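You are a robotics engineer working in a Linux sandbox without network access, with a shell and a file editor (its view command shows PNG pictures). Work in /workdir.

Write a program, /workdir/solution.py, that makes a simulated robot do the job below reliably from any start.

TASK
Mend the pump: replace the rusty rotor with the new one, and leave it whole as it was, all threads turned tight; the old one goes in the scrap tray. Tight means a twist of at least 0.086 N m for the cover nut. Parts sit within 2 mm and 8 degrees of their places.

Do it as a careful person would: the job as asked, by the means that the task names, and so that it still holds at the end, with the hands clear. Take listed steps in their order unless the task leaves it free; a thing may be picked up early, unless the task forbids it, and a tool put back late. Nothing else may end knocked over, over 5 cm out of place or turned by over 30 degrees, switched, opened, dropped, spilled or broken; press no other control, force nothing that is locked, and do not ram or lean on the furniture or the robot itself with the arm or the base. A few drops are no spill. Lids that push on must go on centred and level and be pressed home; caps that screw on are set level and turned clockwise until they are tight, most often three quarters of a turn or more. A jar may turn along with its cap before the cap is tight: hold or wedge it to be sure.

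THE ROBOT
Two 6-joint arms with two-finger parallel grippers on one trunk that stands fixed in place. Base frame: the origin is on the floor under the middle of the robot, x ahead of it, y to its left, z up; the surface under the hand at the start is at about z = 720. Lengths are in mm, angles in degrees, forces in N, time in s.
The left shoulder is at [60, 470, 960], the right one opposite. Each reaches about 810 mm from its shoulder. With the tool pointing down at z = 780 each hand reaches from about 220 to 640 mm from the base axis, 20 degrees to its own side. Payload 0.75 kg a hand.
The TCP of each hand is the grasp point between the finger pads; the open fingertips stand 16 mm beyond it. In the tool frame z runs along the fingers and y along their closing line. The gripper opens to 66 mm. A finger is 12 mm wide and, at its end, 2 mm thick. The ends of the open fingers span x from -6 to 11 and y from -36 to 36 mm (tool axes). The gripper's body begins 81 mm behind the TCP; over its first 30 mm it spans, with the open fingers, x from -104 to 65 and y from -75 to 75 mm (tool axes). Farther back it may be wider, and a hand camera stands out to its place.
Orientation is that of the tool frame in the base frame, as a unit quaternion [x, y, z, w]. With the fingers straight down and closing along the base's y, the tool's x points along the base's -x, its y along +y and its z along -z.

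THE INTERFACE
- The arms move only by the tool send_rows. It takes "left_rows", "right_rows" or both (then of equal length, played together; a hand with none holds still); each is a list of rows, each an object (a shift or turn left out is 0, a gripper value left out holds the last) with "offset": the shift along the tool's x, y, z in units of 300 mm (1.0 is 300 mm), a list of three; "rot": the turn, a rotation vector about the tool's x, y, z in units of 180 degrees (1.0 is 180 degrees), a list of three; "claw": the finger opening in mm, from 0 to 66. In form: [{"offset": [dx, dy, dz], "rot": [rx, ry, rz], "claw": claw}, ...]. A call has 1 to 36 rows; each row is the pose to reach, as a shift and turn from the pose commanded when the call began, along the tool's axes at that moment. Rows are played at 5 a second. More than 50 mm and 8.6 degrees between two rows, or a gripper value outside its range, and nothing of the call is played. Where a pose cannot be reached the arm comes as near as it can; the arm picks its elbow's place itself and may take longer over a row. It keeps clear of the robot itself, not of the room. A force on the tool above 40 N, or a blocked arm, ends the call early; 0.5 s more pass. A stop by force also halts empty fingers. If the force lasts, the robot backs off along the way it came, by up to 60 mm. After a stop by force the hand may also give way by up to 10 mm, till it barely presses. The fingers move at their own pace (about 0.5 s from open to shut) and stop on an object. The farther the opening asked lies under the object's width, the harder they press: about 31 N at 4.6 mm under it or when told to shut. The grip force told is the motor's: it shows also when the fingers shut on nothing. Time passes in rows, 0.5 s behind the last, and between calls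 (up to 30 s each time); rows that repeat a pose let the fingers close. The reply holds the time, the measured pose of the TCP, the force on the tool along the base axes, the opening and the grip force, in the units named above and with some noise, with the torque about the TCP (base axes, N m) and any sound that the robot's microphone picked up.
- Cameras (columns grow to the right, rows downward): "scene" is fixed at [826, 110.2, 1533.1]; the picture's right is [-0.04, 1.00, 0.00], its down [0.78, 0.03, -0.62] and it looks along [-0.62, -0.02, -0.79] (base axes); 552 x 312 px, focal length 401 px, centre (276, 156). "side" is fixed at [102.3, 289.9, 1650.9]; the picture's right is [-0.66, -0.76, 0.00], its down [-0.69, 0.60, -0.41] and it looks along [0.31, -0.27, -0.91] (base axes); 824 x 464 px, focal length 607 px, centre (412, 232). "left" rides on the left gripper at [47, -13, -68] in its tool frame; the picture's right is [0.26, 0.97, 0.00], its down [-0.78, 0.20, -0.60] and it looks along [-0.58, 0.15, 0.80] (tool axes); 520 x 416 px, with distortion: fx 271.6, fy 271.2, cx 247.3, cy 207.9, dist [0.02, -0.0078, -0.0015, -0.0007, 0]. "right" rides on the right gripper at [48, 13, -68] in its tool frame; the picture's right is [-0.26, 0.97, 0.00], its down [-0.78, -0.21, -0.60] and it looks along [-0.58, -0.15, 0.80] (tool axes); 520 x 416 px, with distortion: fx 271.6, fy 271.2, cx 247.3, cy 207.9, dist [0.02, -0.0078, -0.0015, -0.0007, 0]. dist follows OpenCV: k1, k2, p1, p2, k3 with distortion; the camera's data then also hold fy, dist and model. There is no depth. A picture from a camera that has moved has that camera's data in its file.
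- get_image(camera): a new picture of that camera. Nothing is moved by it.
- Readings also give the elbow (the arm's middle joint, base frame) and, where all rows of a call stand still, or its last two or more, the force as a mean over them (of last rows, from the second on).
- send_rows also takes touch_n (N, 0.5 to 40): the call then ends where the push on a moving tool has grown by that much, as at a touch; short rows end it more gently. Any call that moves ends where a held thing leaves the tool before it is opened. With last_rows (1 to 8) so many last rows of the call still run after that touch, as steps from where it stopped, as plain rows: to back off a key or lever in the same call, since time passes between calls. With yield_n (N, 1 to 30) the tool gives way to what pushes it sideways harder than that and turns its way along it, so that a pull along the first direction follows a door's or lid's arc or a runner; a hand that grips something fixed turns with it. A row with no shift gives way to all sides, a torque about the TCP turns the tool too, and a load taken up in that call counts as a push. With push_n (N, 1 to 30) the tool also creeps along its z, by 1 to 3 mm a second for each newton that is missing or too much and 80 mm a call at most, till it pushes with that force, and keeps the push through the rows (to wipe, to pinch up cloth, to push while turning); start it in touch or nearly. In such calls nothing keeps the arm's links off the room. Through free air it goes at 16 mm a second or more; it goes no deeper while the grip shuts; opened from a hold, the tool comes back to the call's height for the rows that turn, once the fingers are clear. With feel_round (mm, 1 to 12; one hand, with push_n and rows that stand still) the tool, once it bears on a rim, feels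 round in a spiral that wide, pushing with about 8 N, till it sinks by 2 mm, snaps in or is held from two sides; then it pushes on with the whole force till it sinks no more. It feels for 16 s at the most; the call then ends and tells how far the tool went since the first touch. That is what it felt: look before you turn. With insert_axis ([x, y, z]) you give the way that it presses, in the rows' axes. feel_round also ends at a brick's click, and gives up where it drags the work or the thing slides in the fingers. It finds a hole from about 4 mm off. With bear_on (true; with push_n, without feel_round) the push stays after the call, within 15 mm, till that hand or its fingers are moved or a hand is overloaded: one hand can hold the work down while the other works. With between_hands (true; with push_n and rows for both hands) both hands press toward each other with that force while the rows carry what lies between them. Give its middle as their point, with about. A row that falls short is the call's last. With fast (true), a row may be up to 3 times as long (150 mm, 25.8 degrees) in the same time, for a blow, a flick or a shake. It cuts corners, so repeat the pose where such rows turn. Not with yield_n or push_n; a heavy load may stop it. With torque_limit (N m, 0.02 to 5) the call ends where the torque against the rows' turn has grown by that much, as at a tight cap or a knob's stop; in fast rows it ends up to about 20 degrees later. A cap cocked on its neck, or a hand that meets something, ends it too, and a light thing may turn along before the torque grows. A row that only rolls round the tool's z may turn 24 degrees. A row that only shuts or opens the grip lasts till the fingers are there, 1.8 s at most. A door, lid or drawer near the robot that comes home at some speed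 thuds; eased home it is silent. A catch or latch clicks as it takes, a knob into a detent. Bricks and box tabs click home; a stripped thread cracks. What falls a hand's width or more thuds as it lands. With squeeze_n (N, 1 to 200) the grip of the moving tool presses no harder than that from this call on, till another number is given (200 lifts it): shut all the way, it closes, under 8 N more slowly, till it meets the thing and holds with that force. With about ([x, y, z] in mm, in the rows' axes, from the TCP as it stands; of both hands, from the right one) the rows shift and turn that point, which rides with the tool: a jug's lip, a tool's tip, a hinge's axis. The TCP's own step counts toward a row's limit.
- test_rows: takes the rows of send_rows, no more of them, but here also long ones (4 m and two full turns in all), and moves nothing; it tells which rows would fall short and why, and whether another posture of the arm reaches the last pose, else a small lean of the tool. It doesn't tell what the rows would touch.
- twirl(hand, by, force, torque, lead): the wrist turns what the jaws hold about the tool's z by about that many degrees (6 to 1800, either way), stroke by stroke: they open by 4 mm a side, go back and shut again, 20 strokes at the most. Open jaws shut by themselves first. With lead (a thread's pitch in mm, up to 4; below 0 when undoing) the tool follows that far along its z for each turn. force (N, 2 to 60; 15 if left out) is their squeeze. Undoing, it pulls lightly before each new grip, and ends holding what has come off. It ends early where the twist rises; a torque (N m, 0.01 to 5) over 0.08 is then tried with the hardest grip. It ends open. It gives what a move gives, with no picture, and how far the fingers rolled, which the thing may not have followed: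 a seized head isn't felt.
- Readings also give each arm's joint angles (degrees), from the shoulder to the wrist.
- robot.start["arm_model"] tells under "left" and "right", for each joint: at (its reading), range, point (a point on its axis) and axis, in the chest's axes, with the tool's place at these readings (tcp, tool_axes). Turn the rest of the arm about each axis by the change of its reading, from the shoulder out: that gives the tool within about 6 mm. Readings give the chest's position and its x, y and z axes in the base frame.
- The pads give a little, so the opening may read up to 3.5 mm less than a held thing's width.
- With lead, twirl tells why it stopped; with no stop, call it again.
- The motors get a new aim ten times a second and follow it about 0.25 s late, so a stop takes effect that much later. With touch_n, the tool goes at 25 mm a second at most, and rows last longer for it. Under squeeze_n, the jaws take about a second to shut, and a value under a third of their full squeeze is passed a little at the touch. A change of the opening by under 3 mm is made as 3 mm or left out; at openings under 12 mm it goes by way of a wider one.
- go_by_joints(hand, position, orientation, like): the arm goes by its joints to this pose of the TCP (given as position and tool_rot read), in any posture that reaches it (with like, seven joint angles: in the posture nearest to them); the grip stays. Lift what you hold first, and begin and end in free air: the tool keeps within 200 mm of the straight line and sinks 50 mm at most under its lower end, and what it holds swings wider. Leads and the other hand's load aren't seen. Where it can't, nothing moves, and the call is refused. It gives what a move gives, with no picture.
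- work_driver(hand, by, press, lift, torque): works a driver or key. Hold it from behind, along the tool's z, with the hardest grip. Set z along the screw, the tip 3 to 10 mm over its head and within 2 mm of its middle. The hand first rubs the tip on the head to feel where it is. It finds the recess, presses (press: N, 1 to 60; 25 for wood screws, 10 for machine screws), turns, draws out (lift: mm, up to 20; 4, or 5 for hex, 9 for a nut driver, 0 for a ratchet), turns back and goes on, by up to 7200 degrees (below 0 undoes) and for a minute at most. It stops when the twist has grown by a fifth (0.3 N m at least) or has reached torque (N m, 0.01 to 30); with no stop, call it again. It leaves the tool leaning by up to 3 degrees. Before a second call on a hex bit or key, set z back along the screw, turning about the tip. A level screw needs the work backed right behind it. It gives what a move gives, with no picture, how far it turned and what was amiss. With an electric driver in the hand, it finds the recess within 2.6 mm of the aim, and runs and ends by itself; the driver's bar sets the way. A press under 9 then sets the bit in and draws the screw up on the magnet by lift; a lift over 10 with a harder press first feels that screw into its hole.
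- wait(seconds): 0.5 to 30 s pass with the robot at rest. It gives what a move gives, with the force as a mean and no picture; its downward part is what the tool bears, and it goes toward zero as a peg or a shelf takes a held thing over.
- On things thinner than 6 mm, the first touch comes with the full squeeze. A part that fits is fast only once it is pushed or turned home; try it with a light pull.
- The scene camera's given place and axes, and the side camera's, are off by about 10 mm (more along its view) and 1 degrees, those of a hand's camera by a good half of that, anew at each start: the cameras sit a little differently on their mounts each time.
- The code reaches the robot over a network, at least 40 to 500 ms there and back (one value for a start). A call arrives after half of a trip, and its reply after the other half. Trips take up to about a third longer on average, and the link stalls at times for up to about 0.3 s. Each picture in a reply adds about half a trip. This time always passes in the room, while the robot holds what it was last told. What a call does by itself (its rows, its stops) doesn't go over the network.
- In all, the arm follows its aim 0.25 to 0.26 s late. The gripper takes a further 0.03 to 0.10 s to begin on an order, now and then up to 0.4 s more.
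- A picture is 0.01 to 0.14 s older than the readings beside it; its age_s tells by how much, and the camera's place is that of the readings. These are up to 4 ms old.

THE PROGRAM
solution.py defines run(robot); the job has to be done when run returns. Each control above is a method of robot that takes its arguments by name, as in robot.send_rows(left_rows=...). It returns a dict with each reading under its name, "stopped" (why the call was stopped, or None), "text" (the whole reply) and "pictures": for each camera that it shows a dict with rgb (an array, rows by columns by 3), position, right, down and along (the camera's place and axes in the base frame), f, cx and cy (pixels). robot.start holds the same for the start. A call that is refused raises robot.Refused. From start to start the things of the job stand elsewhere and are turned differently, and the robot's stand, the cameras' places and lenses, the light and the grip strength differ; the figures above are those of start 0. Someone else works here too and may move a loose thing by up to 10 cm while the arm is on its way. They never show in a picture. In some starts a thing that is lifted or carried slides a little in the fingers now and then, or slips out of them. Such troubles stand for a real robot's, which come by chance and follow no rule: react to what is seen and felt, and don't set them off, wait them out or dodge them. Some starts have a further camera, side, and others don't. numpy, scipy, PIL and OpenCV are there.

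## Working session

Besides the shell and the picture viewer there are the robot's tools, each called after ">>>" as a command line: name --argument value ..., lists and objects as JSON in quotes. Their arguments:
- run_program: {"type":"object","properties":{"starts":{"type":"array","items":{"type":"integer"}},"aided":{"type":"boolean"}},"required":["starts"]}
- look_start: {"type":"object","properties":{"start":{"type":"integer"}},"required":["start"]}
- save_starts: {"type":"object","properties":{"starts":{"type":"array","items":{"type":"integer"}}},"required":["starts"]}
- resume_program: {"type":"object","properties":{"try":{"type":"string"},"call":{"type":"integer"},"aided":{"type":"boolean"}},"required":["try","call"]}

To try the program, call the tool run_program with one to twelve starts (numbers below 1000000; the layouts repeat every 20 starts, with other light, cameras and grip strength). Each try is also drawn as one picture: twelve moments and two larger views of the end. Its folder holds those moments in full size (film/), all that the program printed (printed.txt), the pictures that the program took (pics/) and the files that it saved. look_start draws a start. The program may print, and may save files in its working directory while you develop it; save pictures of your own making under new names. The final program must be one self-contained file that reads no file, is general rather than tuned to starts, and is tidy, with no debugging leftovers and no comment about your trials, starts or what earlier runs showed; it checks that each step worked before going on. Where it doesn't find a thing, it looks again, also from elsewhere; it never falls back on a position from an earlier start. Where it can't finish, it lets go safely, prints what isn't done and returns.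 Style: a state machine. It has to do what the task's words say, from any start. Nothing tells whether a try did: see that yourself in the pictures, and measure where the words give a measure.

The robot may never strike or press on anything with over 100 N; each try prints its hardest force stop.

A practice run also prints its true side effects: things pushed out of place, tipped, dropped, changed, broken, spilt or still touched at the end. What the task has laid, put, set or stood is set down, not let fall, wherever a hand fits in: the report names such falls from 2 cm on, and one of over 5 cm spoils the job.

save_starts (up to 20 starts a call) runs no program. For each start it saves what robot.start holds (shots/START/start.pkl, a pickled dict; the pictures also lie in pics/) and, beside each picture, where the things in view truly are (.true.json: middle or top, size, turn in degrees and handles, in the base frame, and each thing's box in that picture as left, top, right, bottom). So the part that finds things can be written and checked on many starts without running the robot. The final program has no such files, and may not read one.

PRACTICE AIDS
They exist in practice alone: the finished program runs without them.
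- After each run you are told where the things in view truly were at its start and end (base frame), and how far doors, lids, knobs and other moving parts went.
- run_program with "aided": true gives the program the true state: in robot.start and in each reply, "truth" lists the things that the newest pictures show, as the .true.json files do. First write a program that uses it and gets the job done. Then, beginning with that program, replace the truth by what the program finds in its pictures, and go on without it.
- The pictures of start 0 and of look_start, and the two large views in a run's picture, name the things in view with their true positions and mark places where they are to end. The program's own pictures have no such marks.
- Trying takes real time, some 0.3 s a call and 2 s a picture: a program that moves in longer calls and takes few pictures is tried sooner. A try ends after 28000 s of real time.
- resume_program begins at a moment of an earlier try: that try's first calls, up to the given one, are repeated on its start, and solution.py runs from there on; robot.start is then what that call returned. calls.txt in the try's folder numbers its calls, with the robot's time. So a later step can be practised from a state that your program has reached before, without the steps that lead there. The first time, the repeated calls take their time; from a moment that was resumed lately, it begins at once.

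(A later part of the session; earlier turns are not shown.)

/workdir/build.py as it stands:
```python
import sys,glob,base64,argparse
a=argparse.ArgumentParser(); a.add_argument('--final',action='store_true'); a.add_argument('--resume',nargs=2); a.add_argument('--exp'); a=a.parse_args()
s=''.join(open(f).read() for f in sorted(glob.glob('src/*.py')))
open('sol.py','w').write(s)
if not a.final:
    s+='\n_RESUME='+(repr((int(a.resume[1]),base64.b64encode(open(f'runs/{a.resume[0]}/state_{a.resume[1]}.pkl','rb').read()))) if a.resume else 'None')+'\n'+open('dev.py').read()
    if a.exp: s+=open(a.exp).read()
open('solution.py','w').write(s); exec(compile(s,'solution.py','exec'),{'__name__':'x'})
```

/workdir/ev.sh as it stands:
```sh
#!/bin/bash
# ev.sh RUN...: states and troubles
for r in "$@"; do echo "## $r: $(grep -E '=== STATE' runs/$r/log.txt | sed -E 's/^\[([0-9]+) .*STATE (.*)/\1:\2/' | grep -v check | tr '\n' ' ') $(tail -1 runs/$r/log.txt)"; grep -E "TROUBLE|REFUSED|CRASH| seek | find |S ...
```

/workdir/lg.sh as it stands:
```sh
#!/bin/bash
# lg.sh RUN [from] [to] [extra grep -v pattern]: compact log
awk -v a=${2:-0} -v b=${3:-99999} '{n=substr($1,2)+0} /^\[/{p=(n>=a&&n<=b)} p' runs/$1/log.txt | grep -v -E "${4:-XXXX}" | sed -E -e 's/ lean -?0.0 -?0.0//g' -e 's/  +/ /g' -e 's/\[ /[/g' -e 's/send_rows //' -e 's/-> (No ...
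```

```bash
cd /workdir && cat src/b_vision.py
```

```text
# ---------------------------------------------------------------- pictures and edge fitting

class View:
    """A picture with its lens, its camera's pose and the colour maps that edges are sought in."""

    def __init__(self, picture):
        self.focal = np.array([picture["f"], picture.get("fy", picture["f"])])
        self.centre = np.array([picture["cx"], picture["cy"]])
        self.dist = np.array(picture.get("dist", np.zeros(5)), float)
        u, _, v = np.linalg.svd(np.array([picture["right"], picture["down"], picture["along"]]).T)
        self.camera = pose(picture["position"], u @ v)
        image = cv2.GaussianBlur(picture["rgb"].astype(np.float32), (0, 0), 0.7)
        self.size = np.array(image.shape[1::-1])
        high, low = image.max(2), image.min(2)
        grey = (high - low < 0.2 * high) & (low > 80) & (high < 245)
        if grey.sum() > 500:
            image *= 170 / np.median(image[grey], 0)
        red, green, blue = cv2.split(image)
        light = (red + green + blue) / 3
        self.maps = {"light": light, "dark": -light, "any": light, "value": image.max(2),
                     "blue": np.maximum(blue - red, 0), "red": np.maximum(red - green, 0),
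                     "brass": np.maximum(green - blue, 0), "free": np.ones_like(light),
                     "rust": np.maximum(np.minimum(red - green, 4 * (green - blue)), 0)}

    def project(self, points, camera=None):
        camera = self.camera if camera is None else camera
        local = (points - camera[:3, 3]) @ camera[:3, :3]
        depth = np.maximum(local[..., 2], 1)
        x, y = local[..., 0] / depth, local[..., 1] / depth
        r = np.minimum(x * x + y * y, 2.5)
        k1, k2, p1, p2, k3 = self.dist
        gain = 1 + r * (k1 + r * (k2 + r * k3)) + 2 * np.clip(p1 * y + p2 * x, -0.01, 0.01)
        return np.stack([x * gain + p2 * r, y * gain + p1 * r], -1) * self.focal + self.centre

    def sample(self, image, pixels):
        """Values of a map, given by name or as an array, at pixels; 0 outside the picture."""
        image = self.maps[image] if isinstance(image, str) else image
        flat = np.clip(pixels, -9, 9000).reshape(-1, 2).astype(np.float32)
        block = np.pad(flat, ((0, 1024 - len(flat) % 1024), (0, 0))).reshape(-1, 1024, 2)
        values = cv2.remap(image, block, None, cv2.INTER_LINEAR)
        return values.ravel()[:len(flat)].reshape(pixels.shape[:-1])

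    def shows(self, pixels):
        within = np.all((pixels > 3) & (pixels < self.size - 4), axis=-1)
        return within & (self.sample("free", pixels) > 0.99)

    def share(self, colour, least, full):
        """A map from 0 to 1 of how clearly each pixel has a colour."""
        ratio = self.maps[colour] / (self.maps["light"] + 10)
        return np.clip((ratio - least) / (full - least), 0, 1)

    def plainness(self):
        """A map that is 1 where the picture is an even grey, like the table."""
        smooth = cv2.medianBlur(np.clip(self.maps["light"], 0, 255).astype(np.uint8), 7).astype(np.float32)
        slope = cv2.morphologyEx(smooth, cv2.MORPH_GRADIENT, np.ones((5, 5)))
        tint = cv2.blur(self.maps["value"] - self.maps["light"], (3, 3))
        return ((np.maximum(slope, tint) < 0.11 * (smooth + 20)) & (smooth > 75)).astype(np.float32)

    def grain(self, colour):
        """Two maps of the way that edges run near each pixel: the cosine and sine of twice its angle."""
        if (colour, "grain") not in self.maps:
            x, y = (cv2.Sobel(self.maps[colour], cv2.CV_32F, k, 1 - k) / 8 for k in (1, 0))
            field = (x + 1j * y) ** 2 / (x * x + y * y + 16) * self.maps["free"]
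            self.maps[colour, "grain"] = [cv2.GaussianBlur(np.float32(part), (0, 0), 1.2)
                                          for part in (field.real, field.imag)]
        return self.maps[colour, "grain"]

    def beside(self, shapes, margin, camera=None):
        """A map that is 0 on and near convex shapes, each given by its corners, and 1 elsewhere."""
        mask = np.ones_like(self.maps["free"])
        for corners in shapes:
            outline = cv2.convexHull(np.clip(self.project(corners, camera), -9000, 9000).astype(np.int32))
            cv2.fillConvexPoly(mask, outline, 0)
            cv2.polylines(mask, [outline], True, 0, 2 * margin + 1)
        return mask

    def find_edges(self, camera, colour, points, outward, along, reach):
        """Seek the edge across the outline at each point: whether found, where, and its normal."""
        pixels = self.project(points, camera)
        tangent = unit(self.project(points + 0.1 * along, camera) - pixels)
        normal = np.c_[tangent[:, 1], -tangent[:, 0]]
        away = self.project(points + 0.1 * outward, camera) - pixels
        normal *= np.where((away * normal).sum(1) < 0, -1, 1)[:, None]
        steps = np.arange(-reach - 1, reach + 1.01, 0.5)
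        line = pixels[:, None] + steps[None, :, None] * normal[:, None]
        profile = sum(self.sample(colour, line + k * tangent[:, None]) for k in (-1, 0, 1)) / 3
        drop = (profile[:, :-4] - profile[:, 4:]) * self.shows(line[:, 2:-2])
        drop, steps = np.abs(drop) if colour == "any" else drop, steps[2:-2]
        best = np.argmax(drop * np.exp(-0.5 * (steps / reach) ** 2), 1)
        inner = np.clip(best, 1, len(steps) - 2)
        before, peak, after = (drop[np.arange(len(points)), inner + k] for k in (-1, 0, 1))
        fraction = 0.5 * (before - after) / np.minimum(before - 2 * peak + after, -1e-6)
        offset = steps[inner] + 0.5 * np.clip(fraction, -1, 1)
        found = (best == inner) & (peak > (6 if colour == "any" else 9)) & (before > 0) & (after > 0)
        return found, pixels + offset[:, None] * normal, normal


class Solid:
    """A prism, or a tapered one, between two counter-clockwise polygons.

    colour names the map in which its edges show; without one it only hides other solids.
    edges tells which of them are used: its "outline", the "rim" of its top, or "all" sharp ones.
    """

    def __init__(self, polygon, low, high, colour=None, edges="outline", step=2.0, upper=None):
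        self.colour, self.edges, self.flat = colour, edges, high - low < 0.1
        count = len(polygon)
        foot = np.c_[polygon, np.full(count, float(low))]
        top = np.c_[polygon if upper is None else upper, np.full(count, float(high))]
        self.corners = np.r_[foot, top]
        self.normals = np.r_[unit(np.cross(np.roll(foot, -1, 0) - foot, top - foot)), [-UP, UP]]
        self.offsets = (self.normals * np.r_[foot, foot[:1], top[:1]]).sum(1)
        points, along, faces = [], [], []
        for ring, cap in ((foot, count), (top, count + 1)):
            sides = np.roll(ring, -1, 0) - ring
            run = np.r_[0, np.cumsum(np.linalg.norm(sides, axis=1))]
            marks = np.arange(step / 2, run[-1], step)
            side = np.searchsorted(run, marks) - 1
            points.append(ring[side] + unit(sides[side]) * (marks - run[side])[:, None])
            along.append(unit(sides[side]))
            faces.append(np.c_[side, np.full(len(side), cap)])
        for share in np.arange(step / 2, high - low, step) / (high - low):
            points.append(foot + share * (top - foot))
            along.append(unit(top - foot))
            faces.append(np.c_[np.arange(count), np.roll(np.arange(count), 1)])
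        self.points, self.along, self.faces = map(np.concatenate, (points, along, faces))

    def at(self, place, plain=False):
        """A copy that stands at a pose; a plain one only hides others."""
        moved = copy.copy(self)
        moved.colour = None if plain else self.colour
        moved.corners, moved.points = apply(place, self.corners), apply(place, self.points)
        moved.normals, moved.along = self.normals @ place[:3, :3].T, self.along @ place[:3, :3].T
        moved.offsets = self.offsets + moved.normals @ place[:3, 3]
        return moved

    def outline(self, eye):
        front = (self.normals @ eye > self.offsets)[self.faces]
        normals = self.normals[self.faces]
        if self.edges == "rim":
            chosen = (self.faces[:, 1] == len(self.normals) - 1) & front[:, 1]
            return self.points[chosen], normals[chosen, 0], self.along[chosen]
        chosen = front[:, 0] != front[:, 1]
        if self.edges == "all":
            chosen |= front.all(1) & ((normals[:, 0] * normals[:, 1]).sum(1) < 0.6)
        return self.points[chosen], unit(normals[chosen].sum(1)), self.along[chosen]

    def hides(self, points, eye, margin=1.0):
        gap = points @ self.normals.T - self.offsets
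        gap[:, :-2] -= np.minimum(margin, gap.max(1) - 0.2)[:, None]
        rate = (eye - points) @ self.normals.T
        crossing = -gap / np.where(np.abs(rate) < 1e-9, 1e-9, rate)
        enter = np.where(rate < 0, crossing, 0).max(1)
        return enter < np.where(rate >= 0, crossing, 1).min(1) - 1e-6


def visible_edges(view, solids, camera, framed=True):
    """Yield colour, points, outward and along directions of each outline that the view shows."""
    eye = camera[:3, 3]
    for solid in solids:
        if solid.colour:
            points, outward, along = solid.outline(eye)
            seen = view.shows(view.project(points, camera)) if framed else np.ones(len(points), bool)
            for other in solids:
                if other is not solid and not other.flat:
                    seen &= ~other.hides(points, eye)
            if seen.any():
                yield solid.colour, points[seen], outward[seen], along[seen]


class Fit:
    """Fits parameters so that the outlines of solids lie on the edges in pictures.

    Each shot is a view, solids, and a function that gives the camera's pose in the solids' frame
    from the parameters. The result is values with their covariance; hits counts the outline points
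    that lie on an edge, and score is their share of the visible ones.
    """

    def __init__(self, shots, prior, covariance, reaches, guess=None):
        self.values = np.array(prior if guess is None else guess, float)
        self.covariance, self.hits, self.score = covariance, 0, 0.0
        belief = np.linalg.inv(covariance)
        for reach in reaches:
            self.matches, self.visible = self._match(shots, reach)
            if not self.matches:
                return
            scale = max(reach / 5, 0.4)
            for _ in range(3):
                errors = self._errors(self.values)
                slopes = np.array([(self._errors(self.values + step) - errors) * 1e3
                                   for step in np.eye(len(prior)) * 1e-3]).T
                weighted = slopes.T / (9 * (scale ** 2 + errors ** 2))
                self.covariance = np.linalg.inv(weighted @ slopes + belief)
                self.values -= self.covariance @ (weighted @ errors + belief @ (self.values - prior))
        self.hits = int((np.abs(self._errors(self.values)) < 1.0).sum())
        self.score = self.hits / max(self.visible, 60)

    def _match(self, shots, reach):
        matches, expected = [], 0
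        for view, solids, camera_of in shots:
            camera, pieces = camera_of(self.values), []
            for colour, points, outward, along in visible_edges(view, solids, camera):
                found, pixels, normal = view.find_edges(camera, colour, points, outward, along, reach)
                expected += len(points)
                if found.any():
                    pieces.append((points[found], pixels[found], normal[found]))
            if pieces:
                matches.append((view, camera_of, *map(np.concatenate, zip(*pieces))))
        return matches, expected

    def _errors(self, values):
        return np.concatenate([((view.project(points, camera_of(values)) - pixels) * normal).sum(1)
                               for view, camera_of, points, pixels, normal in self.matches])


def spread(*deviations):
    return np.diag(np.square(np.hstack(deviations).astype(float)))


def fit_pose(views, solids, place, doubt, reaches=(6, 4, 2, 2), axes=np.eye(3)):
    """Refine a thing's pose; doubt is how far it may be shifted and turned, along the given axes."""
    def moved(change):
        return nudged(place, np.r_[axes @ change[:3], axes @ change[3:]])

    shots = [(view, solids, lambda change, view=view: inverse(moved(change)) @ view.camera) for view in views]
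    fit = Fit(shots, np.zeros(6), spread(doubt), reaches)
    fit.pose = moved(fit.values)
    return fit


def likeness(view, solids, rotation, places):
    """How well the view's edges run along the outline of a thing, at each of some nearby places."""
    camera = inverse(pose(places.mean(0), rotation)) @ view.camera
    outlines = list(visible_edges(view, solids, camera, framed=False))
    stride = sum(len(points) for _, points, _, _ in outlines) // 50 + 1
    scores = []
    for colour, points, _, along in outlines:
        points, along = points[::stride], along[::stride]
        way = (unit(view.project(points + along, camera) - view.project(points, camera)) @ [1j, -1]) ** 2
        pixels = view.project(np.float32(places[:, None] + points @ rotation.T))
        cosine, sine = (view.sample(field, pixels) for field in view.grain(colour))
        scores.append(cosine * way.real + sine * way.imag)
    return np.hstack(scores).mean(1)


def likely_poses(views, solids, rests, places, count):
    """The poses in which a thing looks likeliest, of the given rests shifted to the given places."""
    tiles = np.unique(places[:, :2] // 60, axis=0, return_inverse=True)[1].ravel()
    found = []
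    for tile in range(tiles.max() + 1):
        near = places[tiles == tile]
        shown = [(view, view.shows(view.project(near))) for view in views]
        shown = sorted((pair for pair in shown if pair[1].mean() > 0.3),
                       key=lambda pair: norm(pair[0].camera[:3, 3] - near[0]) / pair[1].mean())[:4]
        for rest in rests if shown else ():
            scores = sum(likeness(view, solids, rest[:3, :3], near + rest[:3, 3]) for view, _ in shown)
            scores = scores / (1 + sum(seen for _, seen in shown))
            found.append((scores.max(), pose(near[scores.argmax()]) @ rest))
    return [place for _, place in sorted(found, key=lambda pair: -pair[0])[:count]]


# ---------------------------------------------------------------- shapes of the things

STUD_Y = 48.1
STUD_TOP = 74.0
BODY_TOP = 54.0
COVER_TOP = 62.0
ROTOR_FOOT = 30.0
ECCENTRICITY = 3.2
TRAY_FLOOR = 4.0
FINGER_END = 15.6


def rotor_outline():
    """The four lobes: a trochoid, shrunk by the radius of the ring's teeth and some play."""
    angles = np.arange(64) * np.pi / 32
    tooth, normal = (26.2 * np.exp(1j * angles) + k * ECCENTRICITY * np.exp(5j * angles) for k in (1, 5))
    points = tooth - 11.5 * normal / np.abs(normal)
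    return np.c_[points.real, points.imag]


def ring_outline():
    """The hollow of the ring: a circle with five round teeth, one of them on +y."""
    angles = np.radians(wrap(np.arange(180) * 2.0 - 90, 72))
    tooth = 26.2 * np.cos(angles) - np.sqrt(np.maximum(10.7 ** 2 - (26.2 * np.sin(angles)) ** 2, 0))
    return circle(1, corners=180) * np.where(np.abs(angles) < 0.42, np.minimum(tooth, 22), 22)[:, None]


def rounded(half_x, half_y, radius=11):
    arcs = circle(radius, corners=16)
    return np.array([corner + arcs[(4 * k + 8 + step) % 16] for k, corner in
                     enumerate(rectangle(half_x - radius, half_y - radius)) for step in range(5)])


def contour(outline, height, step=1.5):
    return Solid(outline, height, height + 0.05, "any", "rim", step)


STUDS = [(0, -STUD_Y), (0, STUD_Y)]
LOZENGE = hull(np.vstack([circle(36.9, corners=72)] + [circle(10.9, stud) for stud in STUDS]))
LOBES = rotor_outline()
HOUSING = [Solid(rectangle(41.75, 71.7), 0, 9.4, "blue", step=3), Solid(rectangle(36, 24, (26, 0)), 10, 36),
           Solid(LOZENGE, 30, BODY_TOP - 4.5), contour(LOZENGE, BODY_TOP, 2),
           *(Solid(circle(4, stud), BODY_TOP, STUD_TOP) for stud in STUDS)]
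RING = [contour(ring_outline(), 0)]
COVER = [Solid(LOZENGE, 0, 8, "any", "rim"), Solid(circle(13.8), 8, 24), contour(circle(7.8), 24),
         *(contour(circle(4.5, stud), 8) for stud in STUDS)]
NUT = [Solid(circle(8.5), 0, 1.5, "brass", step=1), Solid(circle(7.5, corners=6), 2.2, 10.4, "brass", step=1),
       Solid(circle(7.5, corners=6), 2.2, 10.4, "any", "all", 1), contour(circle(4.2), 11, 1)]
TRAY = [Solid(rounded(67, 57.5), 1.5, 28.5, "red", step=4, upper=rounded(70.3, 60.1))]
TRAY_BULK = [Solid(rectangle(70, 60), 0, TRAY_FLOOR),
             *(Solid(rectangle(3, 60, (x, 0)), 0, 30) for x in (-67, 67)),
             *(Solid(rectangle(70, 3, (0, y)), 0, 30) for y in (-57, 57))]


def rotor(colour, edges):
    cores = [hull(LOBES[np.abs(LOBES[:, k]) < 4.5]) for k in (0, 1)] + [circle(15, corners=4)]
    return [Solid(circle(6.5), 0, 10, colour), Solid(LOBES, 10, 24, colour, edges, 1.5),
            Solid(circle(6.5), 24, 61.6, colour, edges, 1.5), *(Solid(core, 10, 24) for core in cores)]


def fingers(opening, length=22.0, colour=None):
    """The tapered ends of the two fingers, in the tool frame."""
    def section(side, back):
        x0, x1 = -2.1 - 0.348 * back, 7.81 + 0.198 * back
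        y0, y1 = opening / 2 - 0.05 + 0.092 * back, opening / 2 + 1.67 + 0.432 * back
        return rectangle((x1 - x0) / 2, (y1 - y0) / 2, ((x0 + x1) / 2, side * (y0 + y1) / 2))

    solids = [Solid(section(side, length), FINGER_END - length, FINGER_END, colour, step=0.8,
                    upper=section(side, 0)) for side in (-1, 1)]
    for solid in solids:
        real = solid.points[:, 2] > FINGER_END - length + 0.1
        solid.points, solid.along, solid.faces = solid.points[real], solid.along[real], solid.faces[real]
    return solids


def finger_bulk(opening):
    """The corners of four convex pieces that hold all of the fingers, in the tool frame."""
    sections = ((45, (-18, 16.7), (4, 21)), (55, (-30, 21.5), (8, 38)), (72, (-36, 21), (6, 60)))
    root = np.array([(x, opening / 2 + y, FINGER_END - back) for back, xs, ys in sections for x in xs for y in ys])
    return [finger.corners for finger in fingers(opening, 55)] + [root, root * [1, -1, 1]]


def pump_likeness(view, places):
    """How much of the pump's blue plate the view shows at each pose."""
    floor = grid(np.arange(-57, 58, 7.6), np.arange(-87, 88, 7.9), [9])
    blue = view.share("blue", 0.15, 0.45)
    eye = apply(inverse(places[len(places) // 2]), view.camera[:3, 3])
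    plate = (np.abs(floor[:, 0]) < 42) & (np.abs(floor[:, 1]) < 72) & ~HOUSING[2].hides(floor, eye)
    return view.sample(blue, view.project(apply_each(places, floor))) @ np.where(plate, 1.0, -1.0) / max(plate.sum(), 1)


def shifted_poses(places, rotation=np.eye(3)):
    result = np.tile(pose(rotation=rotation), (len(places), 1, 1))
    result[:, :3, 3] = places
    return result


def find_pump(views, table_height):
    """The pump's rough pose in the frame of the views' cameras: a rusty spot over a blue plate."""
    places = grid(np.arange(180, 680, 3), np.arange(-450, 450, 3), [table_height])
    rust = 0
    for view in views:
        brown = view.share("red", 0.25, 0.5) * view.share("brass", 0.05, 0.15)
        spot = cv2.GaussianBlur(brown, (0, 0), 2) - cv2.GaussianBlur(brown, (0, 0), 8)
        rust = np.maximum(rust, view.sample(spot, view.project(places + 87 * UP)))
    best, best_score = None, 0.15
    for _ in range(8):
        centre = places[rust.argmax()]
        rust[np.linalg.norm(places - centre, axis=1) < 25] = 0
        near = centre + grid(np.arange(-40, 41, 5), np.arange(-40, 41, 5), [0])
        for yaw in range(-90, 90, 5):
            scores = np.array([pump_likeness(view, shifted_poses(near, turn_z(yaw))) for view in views])
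            weights = np.maximum(scores.max(1), 0) ** 2
            if weights.sum() > best_score:
                place = np.average(near[scores.argmax(1)], 0, weights)
                best, best_score = pose(place, turn_z(yaw)), weights.sum()
    if best is None:
        raise Trouble("the pump isn't to be seen")
    return best
```

```bash
cd /workdir && ./ev.sh 022_start39; python tt.py 022_start39; ls runs/022_start39 | head -60; python build.py
```

```text
## 022_start39: 362:recover 380:fit_new_rotor 483:put_cover_on 534:put_nut_on 654:put_nut_on 766:finish  [768 1301s] END real 811.72 cpu 49.00
[372 610s] find Job new rotor  -> True
[380 636s] find Job new rotor  25 -> True
[380 636s] seek Job new rotor  -> 
022_start39 [slide 407 new rotor 0.53 [0.3, -0.0, 1.7, -0.0, 3.9, 0.7]] [slide 456 new rotor 0.8 [0.1, -0.1, -1.7, -0.0, -1.1, 0.8]] ins:0@32.0 ins:0@53.7 ins:0@69.3 STOP637:-19 13 25 g32.80 ~2285 z62.0 y-66.0 | [slide 667 nut 0.37 [0.1, 0.2, -0.7, 0.0, 1.6, -0.1]] [slide 671 nut 0.75 [-1.3, -0.1, -2.9, -0.0, -0.3, -0.6]] ins:0@70.3 STOP749:-11 20 23 g32.70 ~2279 z63.1 y105.0 |
calls.txt
film
film.png
log.txt
map_0380.png
map_0483.png
map_0534.png
map_0654.png
map_0766.png
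moves.pkl
pics
printed.txt
solution.py
state_362.pkl
state_364.pkl
state_380.pkl
state_475.pkl
state_483.pkl
state_526.pkl
state_534.pkl
state_644.pkl
state_654.pkl
state_756.pkl
state_766.pkl
views.pkl
```

```bash
cd /workdir && ./lg.sh 022_start39 380 483 "correct| \. | fit " | head -70
```

```text
[380 636s] look_round right [0.05 -151.95 165. ] -> [view374 view376 view378 view380]
[380 636s] posefit [view380] 326 0.45 <-2.5 -200.1 -0.0 yaw 58> new rotor [0.51 0.86 -0.01 -0.01 0.01 -1.89]
[380 636s] posefit [view380] 323 0.43 <-3.4 -200.1 -1.1 yaw 57 lean 2.3 -0.1> new rotor [-0.96 0.02 -1.13 0.05 2.34 -1.21]
[380 636s] posefit [view380] 258 0.34 <-2.0 -201.7 -0.0 yaw 74> new rotor [0.96 -0.74 -0. 0.01 0.01 -0.74]
[380 636s] posefit [view380] 254 0.34 <-3.4 -204.1 -1.1 yaw 81 lean 2.5 2.6> new rotor [-1.36 -2.32 -1.08 -2.46 2.61 6.63]
[380 636s] posefit [view380] 306 0.41 <-2.2 -200.2 -0.0 yaw 50> new rotor [0.77 0.82 -0. 0. 0. 5.31]
[380 636s] posefit [view380] 318 0.43 <-2.7 -200.1 -1.5 yaw 51 lean 1.8 -0.0> new rotor [-0.43 0.05 -1.52 0.06 1.77 0.77]
[380 636s] posefit [view380] 287 0.40 <-2.4 -202.2 0.0 yaw 19> new rotor [0.57 -1.18 0. -0.01 0.02 4.45]
[380 636s] posefit [view380] 303 0.43 <-2.5 -202.9 -1.1 yaw 27 lean 1.5 1.1> new rotor [-0.1 -0.72 -1.1 -1.03 1.58 7.55]
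[380 636s] posefit [view380] 271 0.38 <-2.1 -200.0 0.0 yaw 27> new rotor [0.92 0.96 0. 0. 0. -2.7 ]
[380 636s] posefit [view380] 313 0.43 <-2.2 -200.4 -1.2 yaw 25 lean 1.4 0.4> new rotor [-0.08 -0.31 -1.25 -0.39 1.38 -2. ]
[380 636s] posefit [view380] 296 0.38 <-5.6 -189.7 -0.0 yaw 5> new rotor [0.38 -0.69 -0. -0.01 0.01 5.34]
[380 636s] posefit [view380] 318 0.38 <-7.5 -189.1 -2.2 yaw 7 lean 3.5 -0.0> new rotor [-1.9 0.54 -2.19 0.08 3.48 2.12]
[380 636s] posefit [view380] 262 0.33 <-0.4 -190.3 -0.0 yaw 18> new rotor [-0.36 -1.31 -0. -0.03 0.01 3.03]
[380 636s] posefit [view380] 365 0.45 <-0.6 -193.3 -1.0 yaw 18 lean 0.8 3.4> new rotor [-0.27 -2.96 -0.95 -3.38 0.78 0.34]
[380 636s] posefit [view380] 269 0.36 <7.8 -202.7 -0.0 yaw -2> new rotor [-1.21 -1.65 -0. 0. 0.01 -2.26]
[380 636s] posefit [view380] 276 0.37 <7.6 -202.9 0.9 yaw -1 lean -1.3 0.2> new rotor [-0.23 -0.28 0.91 -0.19 -1.29 1.09]
[380 636s] posefit [view380] 141 0.41 <0.3 -0.3 35.0 yaw 45> new rotor [0.3 -0.32 -0. -0. 0.01 0.07]
[380 636s] posefit [view380] 141 0.41 <-0.5 -1.7 35.6 yaw 43 lean 1.2 1.8> new rotor [-0.78 -1.42 0.57 -1.84 1.15 -1.93]
[380 636s] posefit [view380] 159 0.41 <0.6 0.1 40.0 yaw -0> new rotor [0.63 0.12 0.01 0. -0. -0.17]
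[380 636s] posefit [view380] 152 0.39 <0.1 -2.3 42.3 yaw 2 lean 0.7 1.8> new rotor [-0.54 -2.45 2.32 -1.77 0.73 2.51]
[380 636s] posefit [view380] 124 0.38 <-0.4 -0.2 39.0 yaw 30> new rotor [-0.4 -0.17 -0. -0. 0.01 0.22]
[380 636s] posefit [view380] 149 0.43 <-2.3 -1.3 37.6 yaw 32 lean 2.9 3.5> new rotor [-1.85 -1.13 -1.35 -3.41 2.95 1.92]
[380 636s] posefit [view380] 493 0.70 <0.1 -183.5 18.4 yaw -169 lean -0.2 79.0 v> new rotor [0.08 1.42 -0.01 0.01 -0.01 0.21]
[380 636s] posefit [view380] 486 0.69 <0.1 -183.7 18.1 yaw -169 lean -0.2 78.8 v> new rotor [0.03 -0.14 -0.3 0.2 -0.92 -0.18]
[380 636s] posefit [view380] 260 0.37 <-1.9 -183.3 18.4 yaw -171 lean 2.2 78.8 v> new rotor [1.14 -1.39 -0. 0. 0. -2.26]
[380 636s] posefit [view380] 286 0.41 <-0.4 -183.3 17.4 yaw -175 lean 3.4 78.9 v> new rotor [1.5 0.05 -0.98 -0.73 -6.06 -2.38]
[380 636s] posefit [view380] 274 0.38 <-0.8 -182.2 18.4 yaw -158 lean -10.6 74.6 v> new rotor [-0.49 0.04 -0. 0.01 0. 0.84]
[380 636s] posefit [view380] 258 0.36 <-0.8 -182.5 17.4 yaw -155 lean -10.2 72.5 v> new rotor [0.01 -0.25 -1.02 2.47 3.28 0.24]
[380 636s] posefit [view380] 267 0.39 <-9.1 -184.4 18.4 yaw -160 lean -9.0 75.7 v> new rotor [0.21 0.81 -0. -0. 0.01 -0.83]
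[380 636s] posefit [view380] 282 0.41 <-8.9 -184.6 18.0 yaw -159 lean -8.7 75.9 v> new rotor [0.16 -0.2 -0.43 -0.57 3.31 0.36]
[380 636s] posefit [view380] 179 0.29 <12.2 -209.5 18.4 yaw 103 lean 78.8 2.1 v> new rotor [-0.83 0.48 -0. 0.01 -0. 2.12]
[380 636s] posefit [view380] 197 0.32 <12.1 -208.2 17.4 yaw 103 lean 81.0 3.8 v> new rotor [-0.1 1.3 -1.04 4.59 3.07 2.5 ]
[380 636s] posefit [view380] 314 0.45 <1.2 -183.9 18.4 yaw -175 lean 5.3 77.7 v> new rotor [-2.15 1.37 -0.01 0. 0.01 4.56]
[380 636s] posefit [view380] 357 0.50 <0.7 -183.8 17.6 yaw -172 lean 4.6 77.9 v> new rotor [-0.42 0.06 -0.84 0.48 3.56 1.5 ]
[380 636s] posefit [view380] 277 0.39 <0.2 -182.9 18.4 yaw -175 lean 6.0 77.4 v> new rotor [-0.06 -0.64 0.01 0. -0. 3.88]
[380 636s] posefit [view380] 335 0.48 <0.7 -183.5 18.2 yaw -171 lean 5.2 76.4 v> new rotor [0.47 -0.6 -0.23 2.04 4.76 1.78]
[380 636s] posefit [view380] 231 0.33 <-9.7 -183.1 18.4 yaw -149 lean -19.5 67.4 v> new rotor [-0.17 0.01 -0.01 0.01 0.01 -0.1 ]
[380 636s] posefit [view380] 248 0.36 <-9.8 -183.3 20.1 yaw -146 lean -19.7 64.6 v> new rotor [-0.12 -0.24 1.73 4.9 -0.58 -0. ]
[380 636s] posefit [view380] 76 0.32 <3.2 19.5 50.4 yaw -179 lean 9.2 75.6 v> new rotor [-0.16 0.77 -0. 0. 0. 0.66]
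[380 636s] posefit [view380] 90 0.39 <2.2 19.6 52.7 yaw -171 lean 7.9 72.1 v> new rotor [-0.97 0.09 2.33 5.35 2.41 1.9 ]
[380 636s] posefit [view380] 104 0.32 <-3.1 18.0 56.4 yaw -161 lean -8.4 76.1 v> new rotor [0.24 -0.76 -0.01 0. -0. -1.45]
[380 636s] posefit [view380] 101 0.33 <-2.9 19.0 51.6 yaw -164 lean -7.4 79.7 v> new rotor [0.17 0.99 -4.79 -4.57 5.05 -0.24]
[380 636s] posefit [view380] 92 0.35 <0.1 -18.7 54.4 yaw 12 lean 1.1 -78.9 v> new rotor [0.13 0.36 -0.01 0. -0. 1.17]
[380 636s] posefit [view380] 122 0.47 <0.5 -14.3 49.6 yaw 7 lean 0.7 -84.1 v> new rotor [0.33 4.43 -4.77 5.17 -0.94 -0.31]
[380 636s] find new rotor [view374 view376 view378 view380] 25 -> True
[380 636s] seek new rotor [view366 view368 view370 view372] -> [view374 view376 view378 view380]
[380 636s] note_seated new rotor -> None
[380 636s] check -> fit_new_rotor
[380 636s] === STATE fit_new_rotor
[380 636s] route Room [right left] new rotor [[<0.0 0.0 30.0 yaw 0> 0] [<0.0 0.0 30.0 yaw 90> 0] [<0.0 0.0 30.0 yaw 180> 0] [<0.0 0.0 30.0 yaw -90> 0]] True -> [right <-7.1 7.1 37.7 yaw 135 lean 44.1 
[381 649s] roll right 146.92 at <0.3 -153.5 171.0 yaw 56 lean -0.4 -0.2 v> press -1.57
[382 651s] move right <0.2 -222.4 74.1 yaw 90 lean -0.0 -1.0 v> 20 27.20 at <-0.3 -221.9 75.0 yaw 90 lean 0.1 -1.1 v> press 0.09
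[382 651s] travel right <0.2 -222.4 74.1 yaw 90 lean -0.0 -1.0 v> 27.20 -> None
[383 651s] TRUTH outer rotor ring [0. 3. 47.] y-89.0 t0
[383 651s] posefit [view383] 95 0.59 <0.1 -183.0 18.4 yaw -168 lean -0.8 79.0 v> new rotor [-0.02 0.49 -0.01 0. 0. 0.56]
[383 651s] sight new rotor [view383] [4 4 0.10 0.10 0.10 8] [12 8 5 3 2 2] guesses=[<0.1 -183.5 18.4 yaw -169 lean -0.2 79.0 v> <0.1 -183.5 18.4 yaw -161 lean -0.2 79.0 v> <0.1 -183.5 18.4 yaw -173 le
[383 651s] sight_loose new rotor view383 [12 8 5 3 2 2] -> True
[384 654s] move right <0.6 -222.0 54.1 yaw 91 lean 0.0 -1.0 v> 3 at <0.8 -222.9 53.9 yaw 91 lean 0.2 -0.6 v> press -0.15
[385 654s] posefit [view385] 91 0.57 <0.1 -183.4 18.4 yaw -168 lean -0.8 79.0 v> new rotor [0.03 -0.32 -0.01 -0. 0. 0.07]
[385 654s] sight new rotor [view385] [4 4 0.10 0.10 0.10 8] [6 4 2 2] guesses=[<0.1 -183.0 18.4 yaw -168 lean -0.8 79.0 v> <0.1 -183.0 18.4 yaw -161 lean -0.8 79.0 v> <0.1 -183.0 18.4 yaw -173 lean -0
[385 654s] sight_loose new rotor view385 [6 4 2 2] -> True
[386 658s] move right <0.7 -222.3 21.1 yaw 91 lean 0.0 -1.0 v> 3 at <1.0 -222.3 21.7 yaw 91 lean 0.1 -0.8 v> press -0.06
[387 658s] posefit [view387] 94 0.50 <-0.5 -182.8 18.4 yaw -168 lean -1.2 78.9 v> new rotor [-0.61 0.58 0.04 -0.01 0. 0.38]
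[387 658s] sight new rotor [view387] [4 4 0.10 0.10 0.10 8] -> True
[387 658s] reach_for right new rotor <-7.1 7.1 37.7 yaw 135 lean 44.1 -44.1> -> None
[392 664s] settle right <0.3 -221.7 21.1 yaw 91 lean 0.0 -1.0 v> 0.80 1.40 at <0.9 -221.6 22.3 yaw 91 lean -0.2 -1.2 v> press 0.11
[393 665s] grip right new rotor <-7.1 7.1 37.7 yaw 135 lean 44.1 -44.1> -> None
[394 668s] move right <1.3 -221.4 42.2 yaw 91 lean -0.3 -1.2 v> 3 at <0.2 -222.6 38.5 yaw 91 lean -0.0 -0.7 v> press -2.69
[395 668s] TRUTH rotor [1. -214. 29.] y171.0 t101
```

View /workdir/runs/022_start39/film.png

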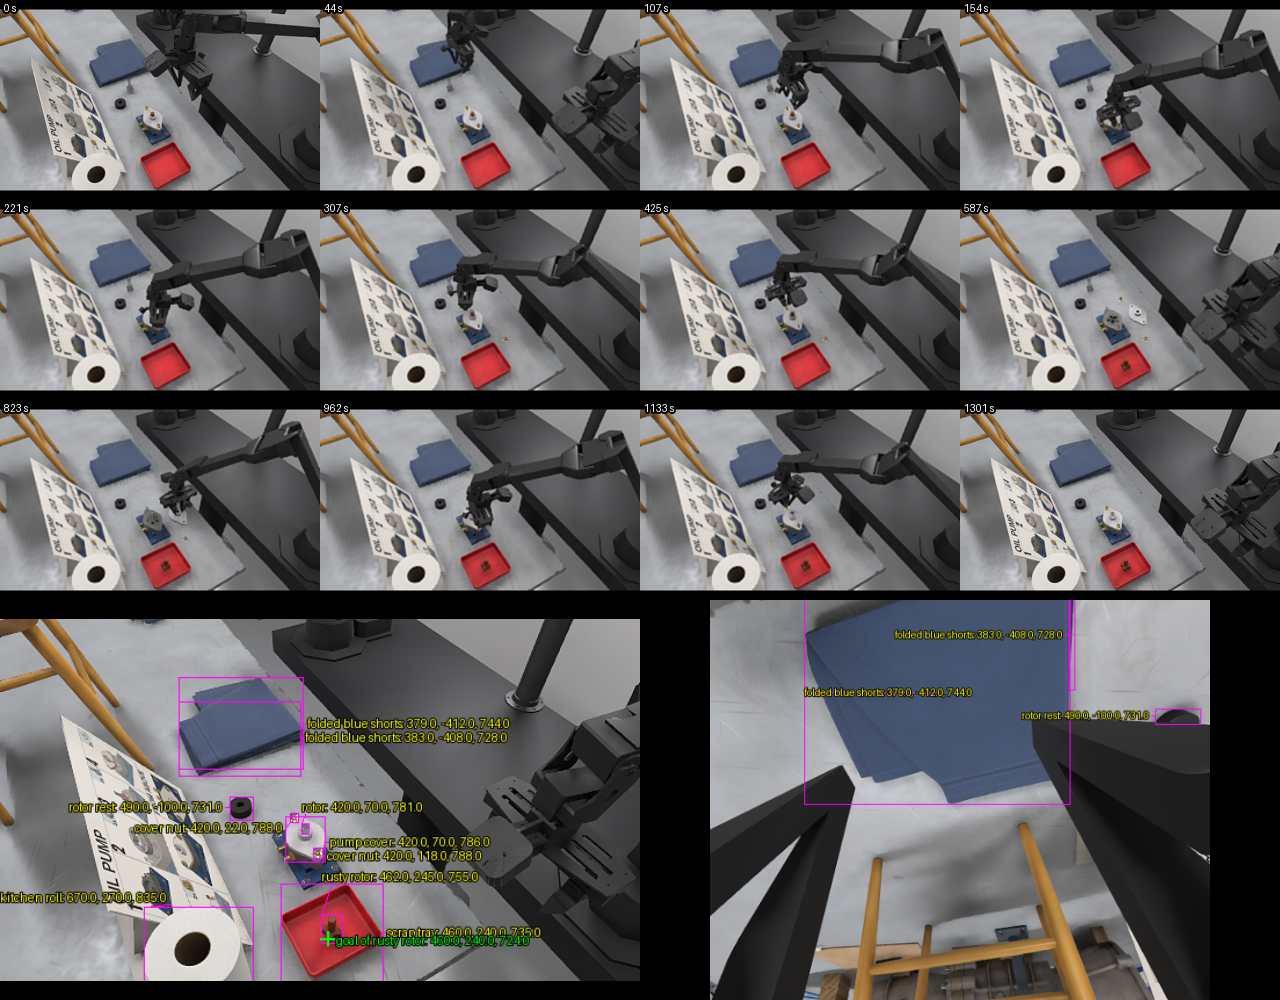

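```bash
cd /workdir && mkdir -p bak/v3 && cp src/*.py dev.py bak/v3/ && python build.py && tail -c 300 solution.py
```

```text
xception: log("CRASH", _tb.format_exc()); print(_tb.format_exc()[-150:])
    finally:
        log("END real", _time.time() - t0, "cpu", _time.process_time() - c0)
        for rec in _D.views: _pack(rec)
        _pk.dump(_D.views, open("views.pkl", "wb")); _pk.dump(_D.moves, open("moves.pkl", "wb"))
```

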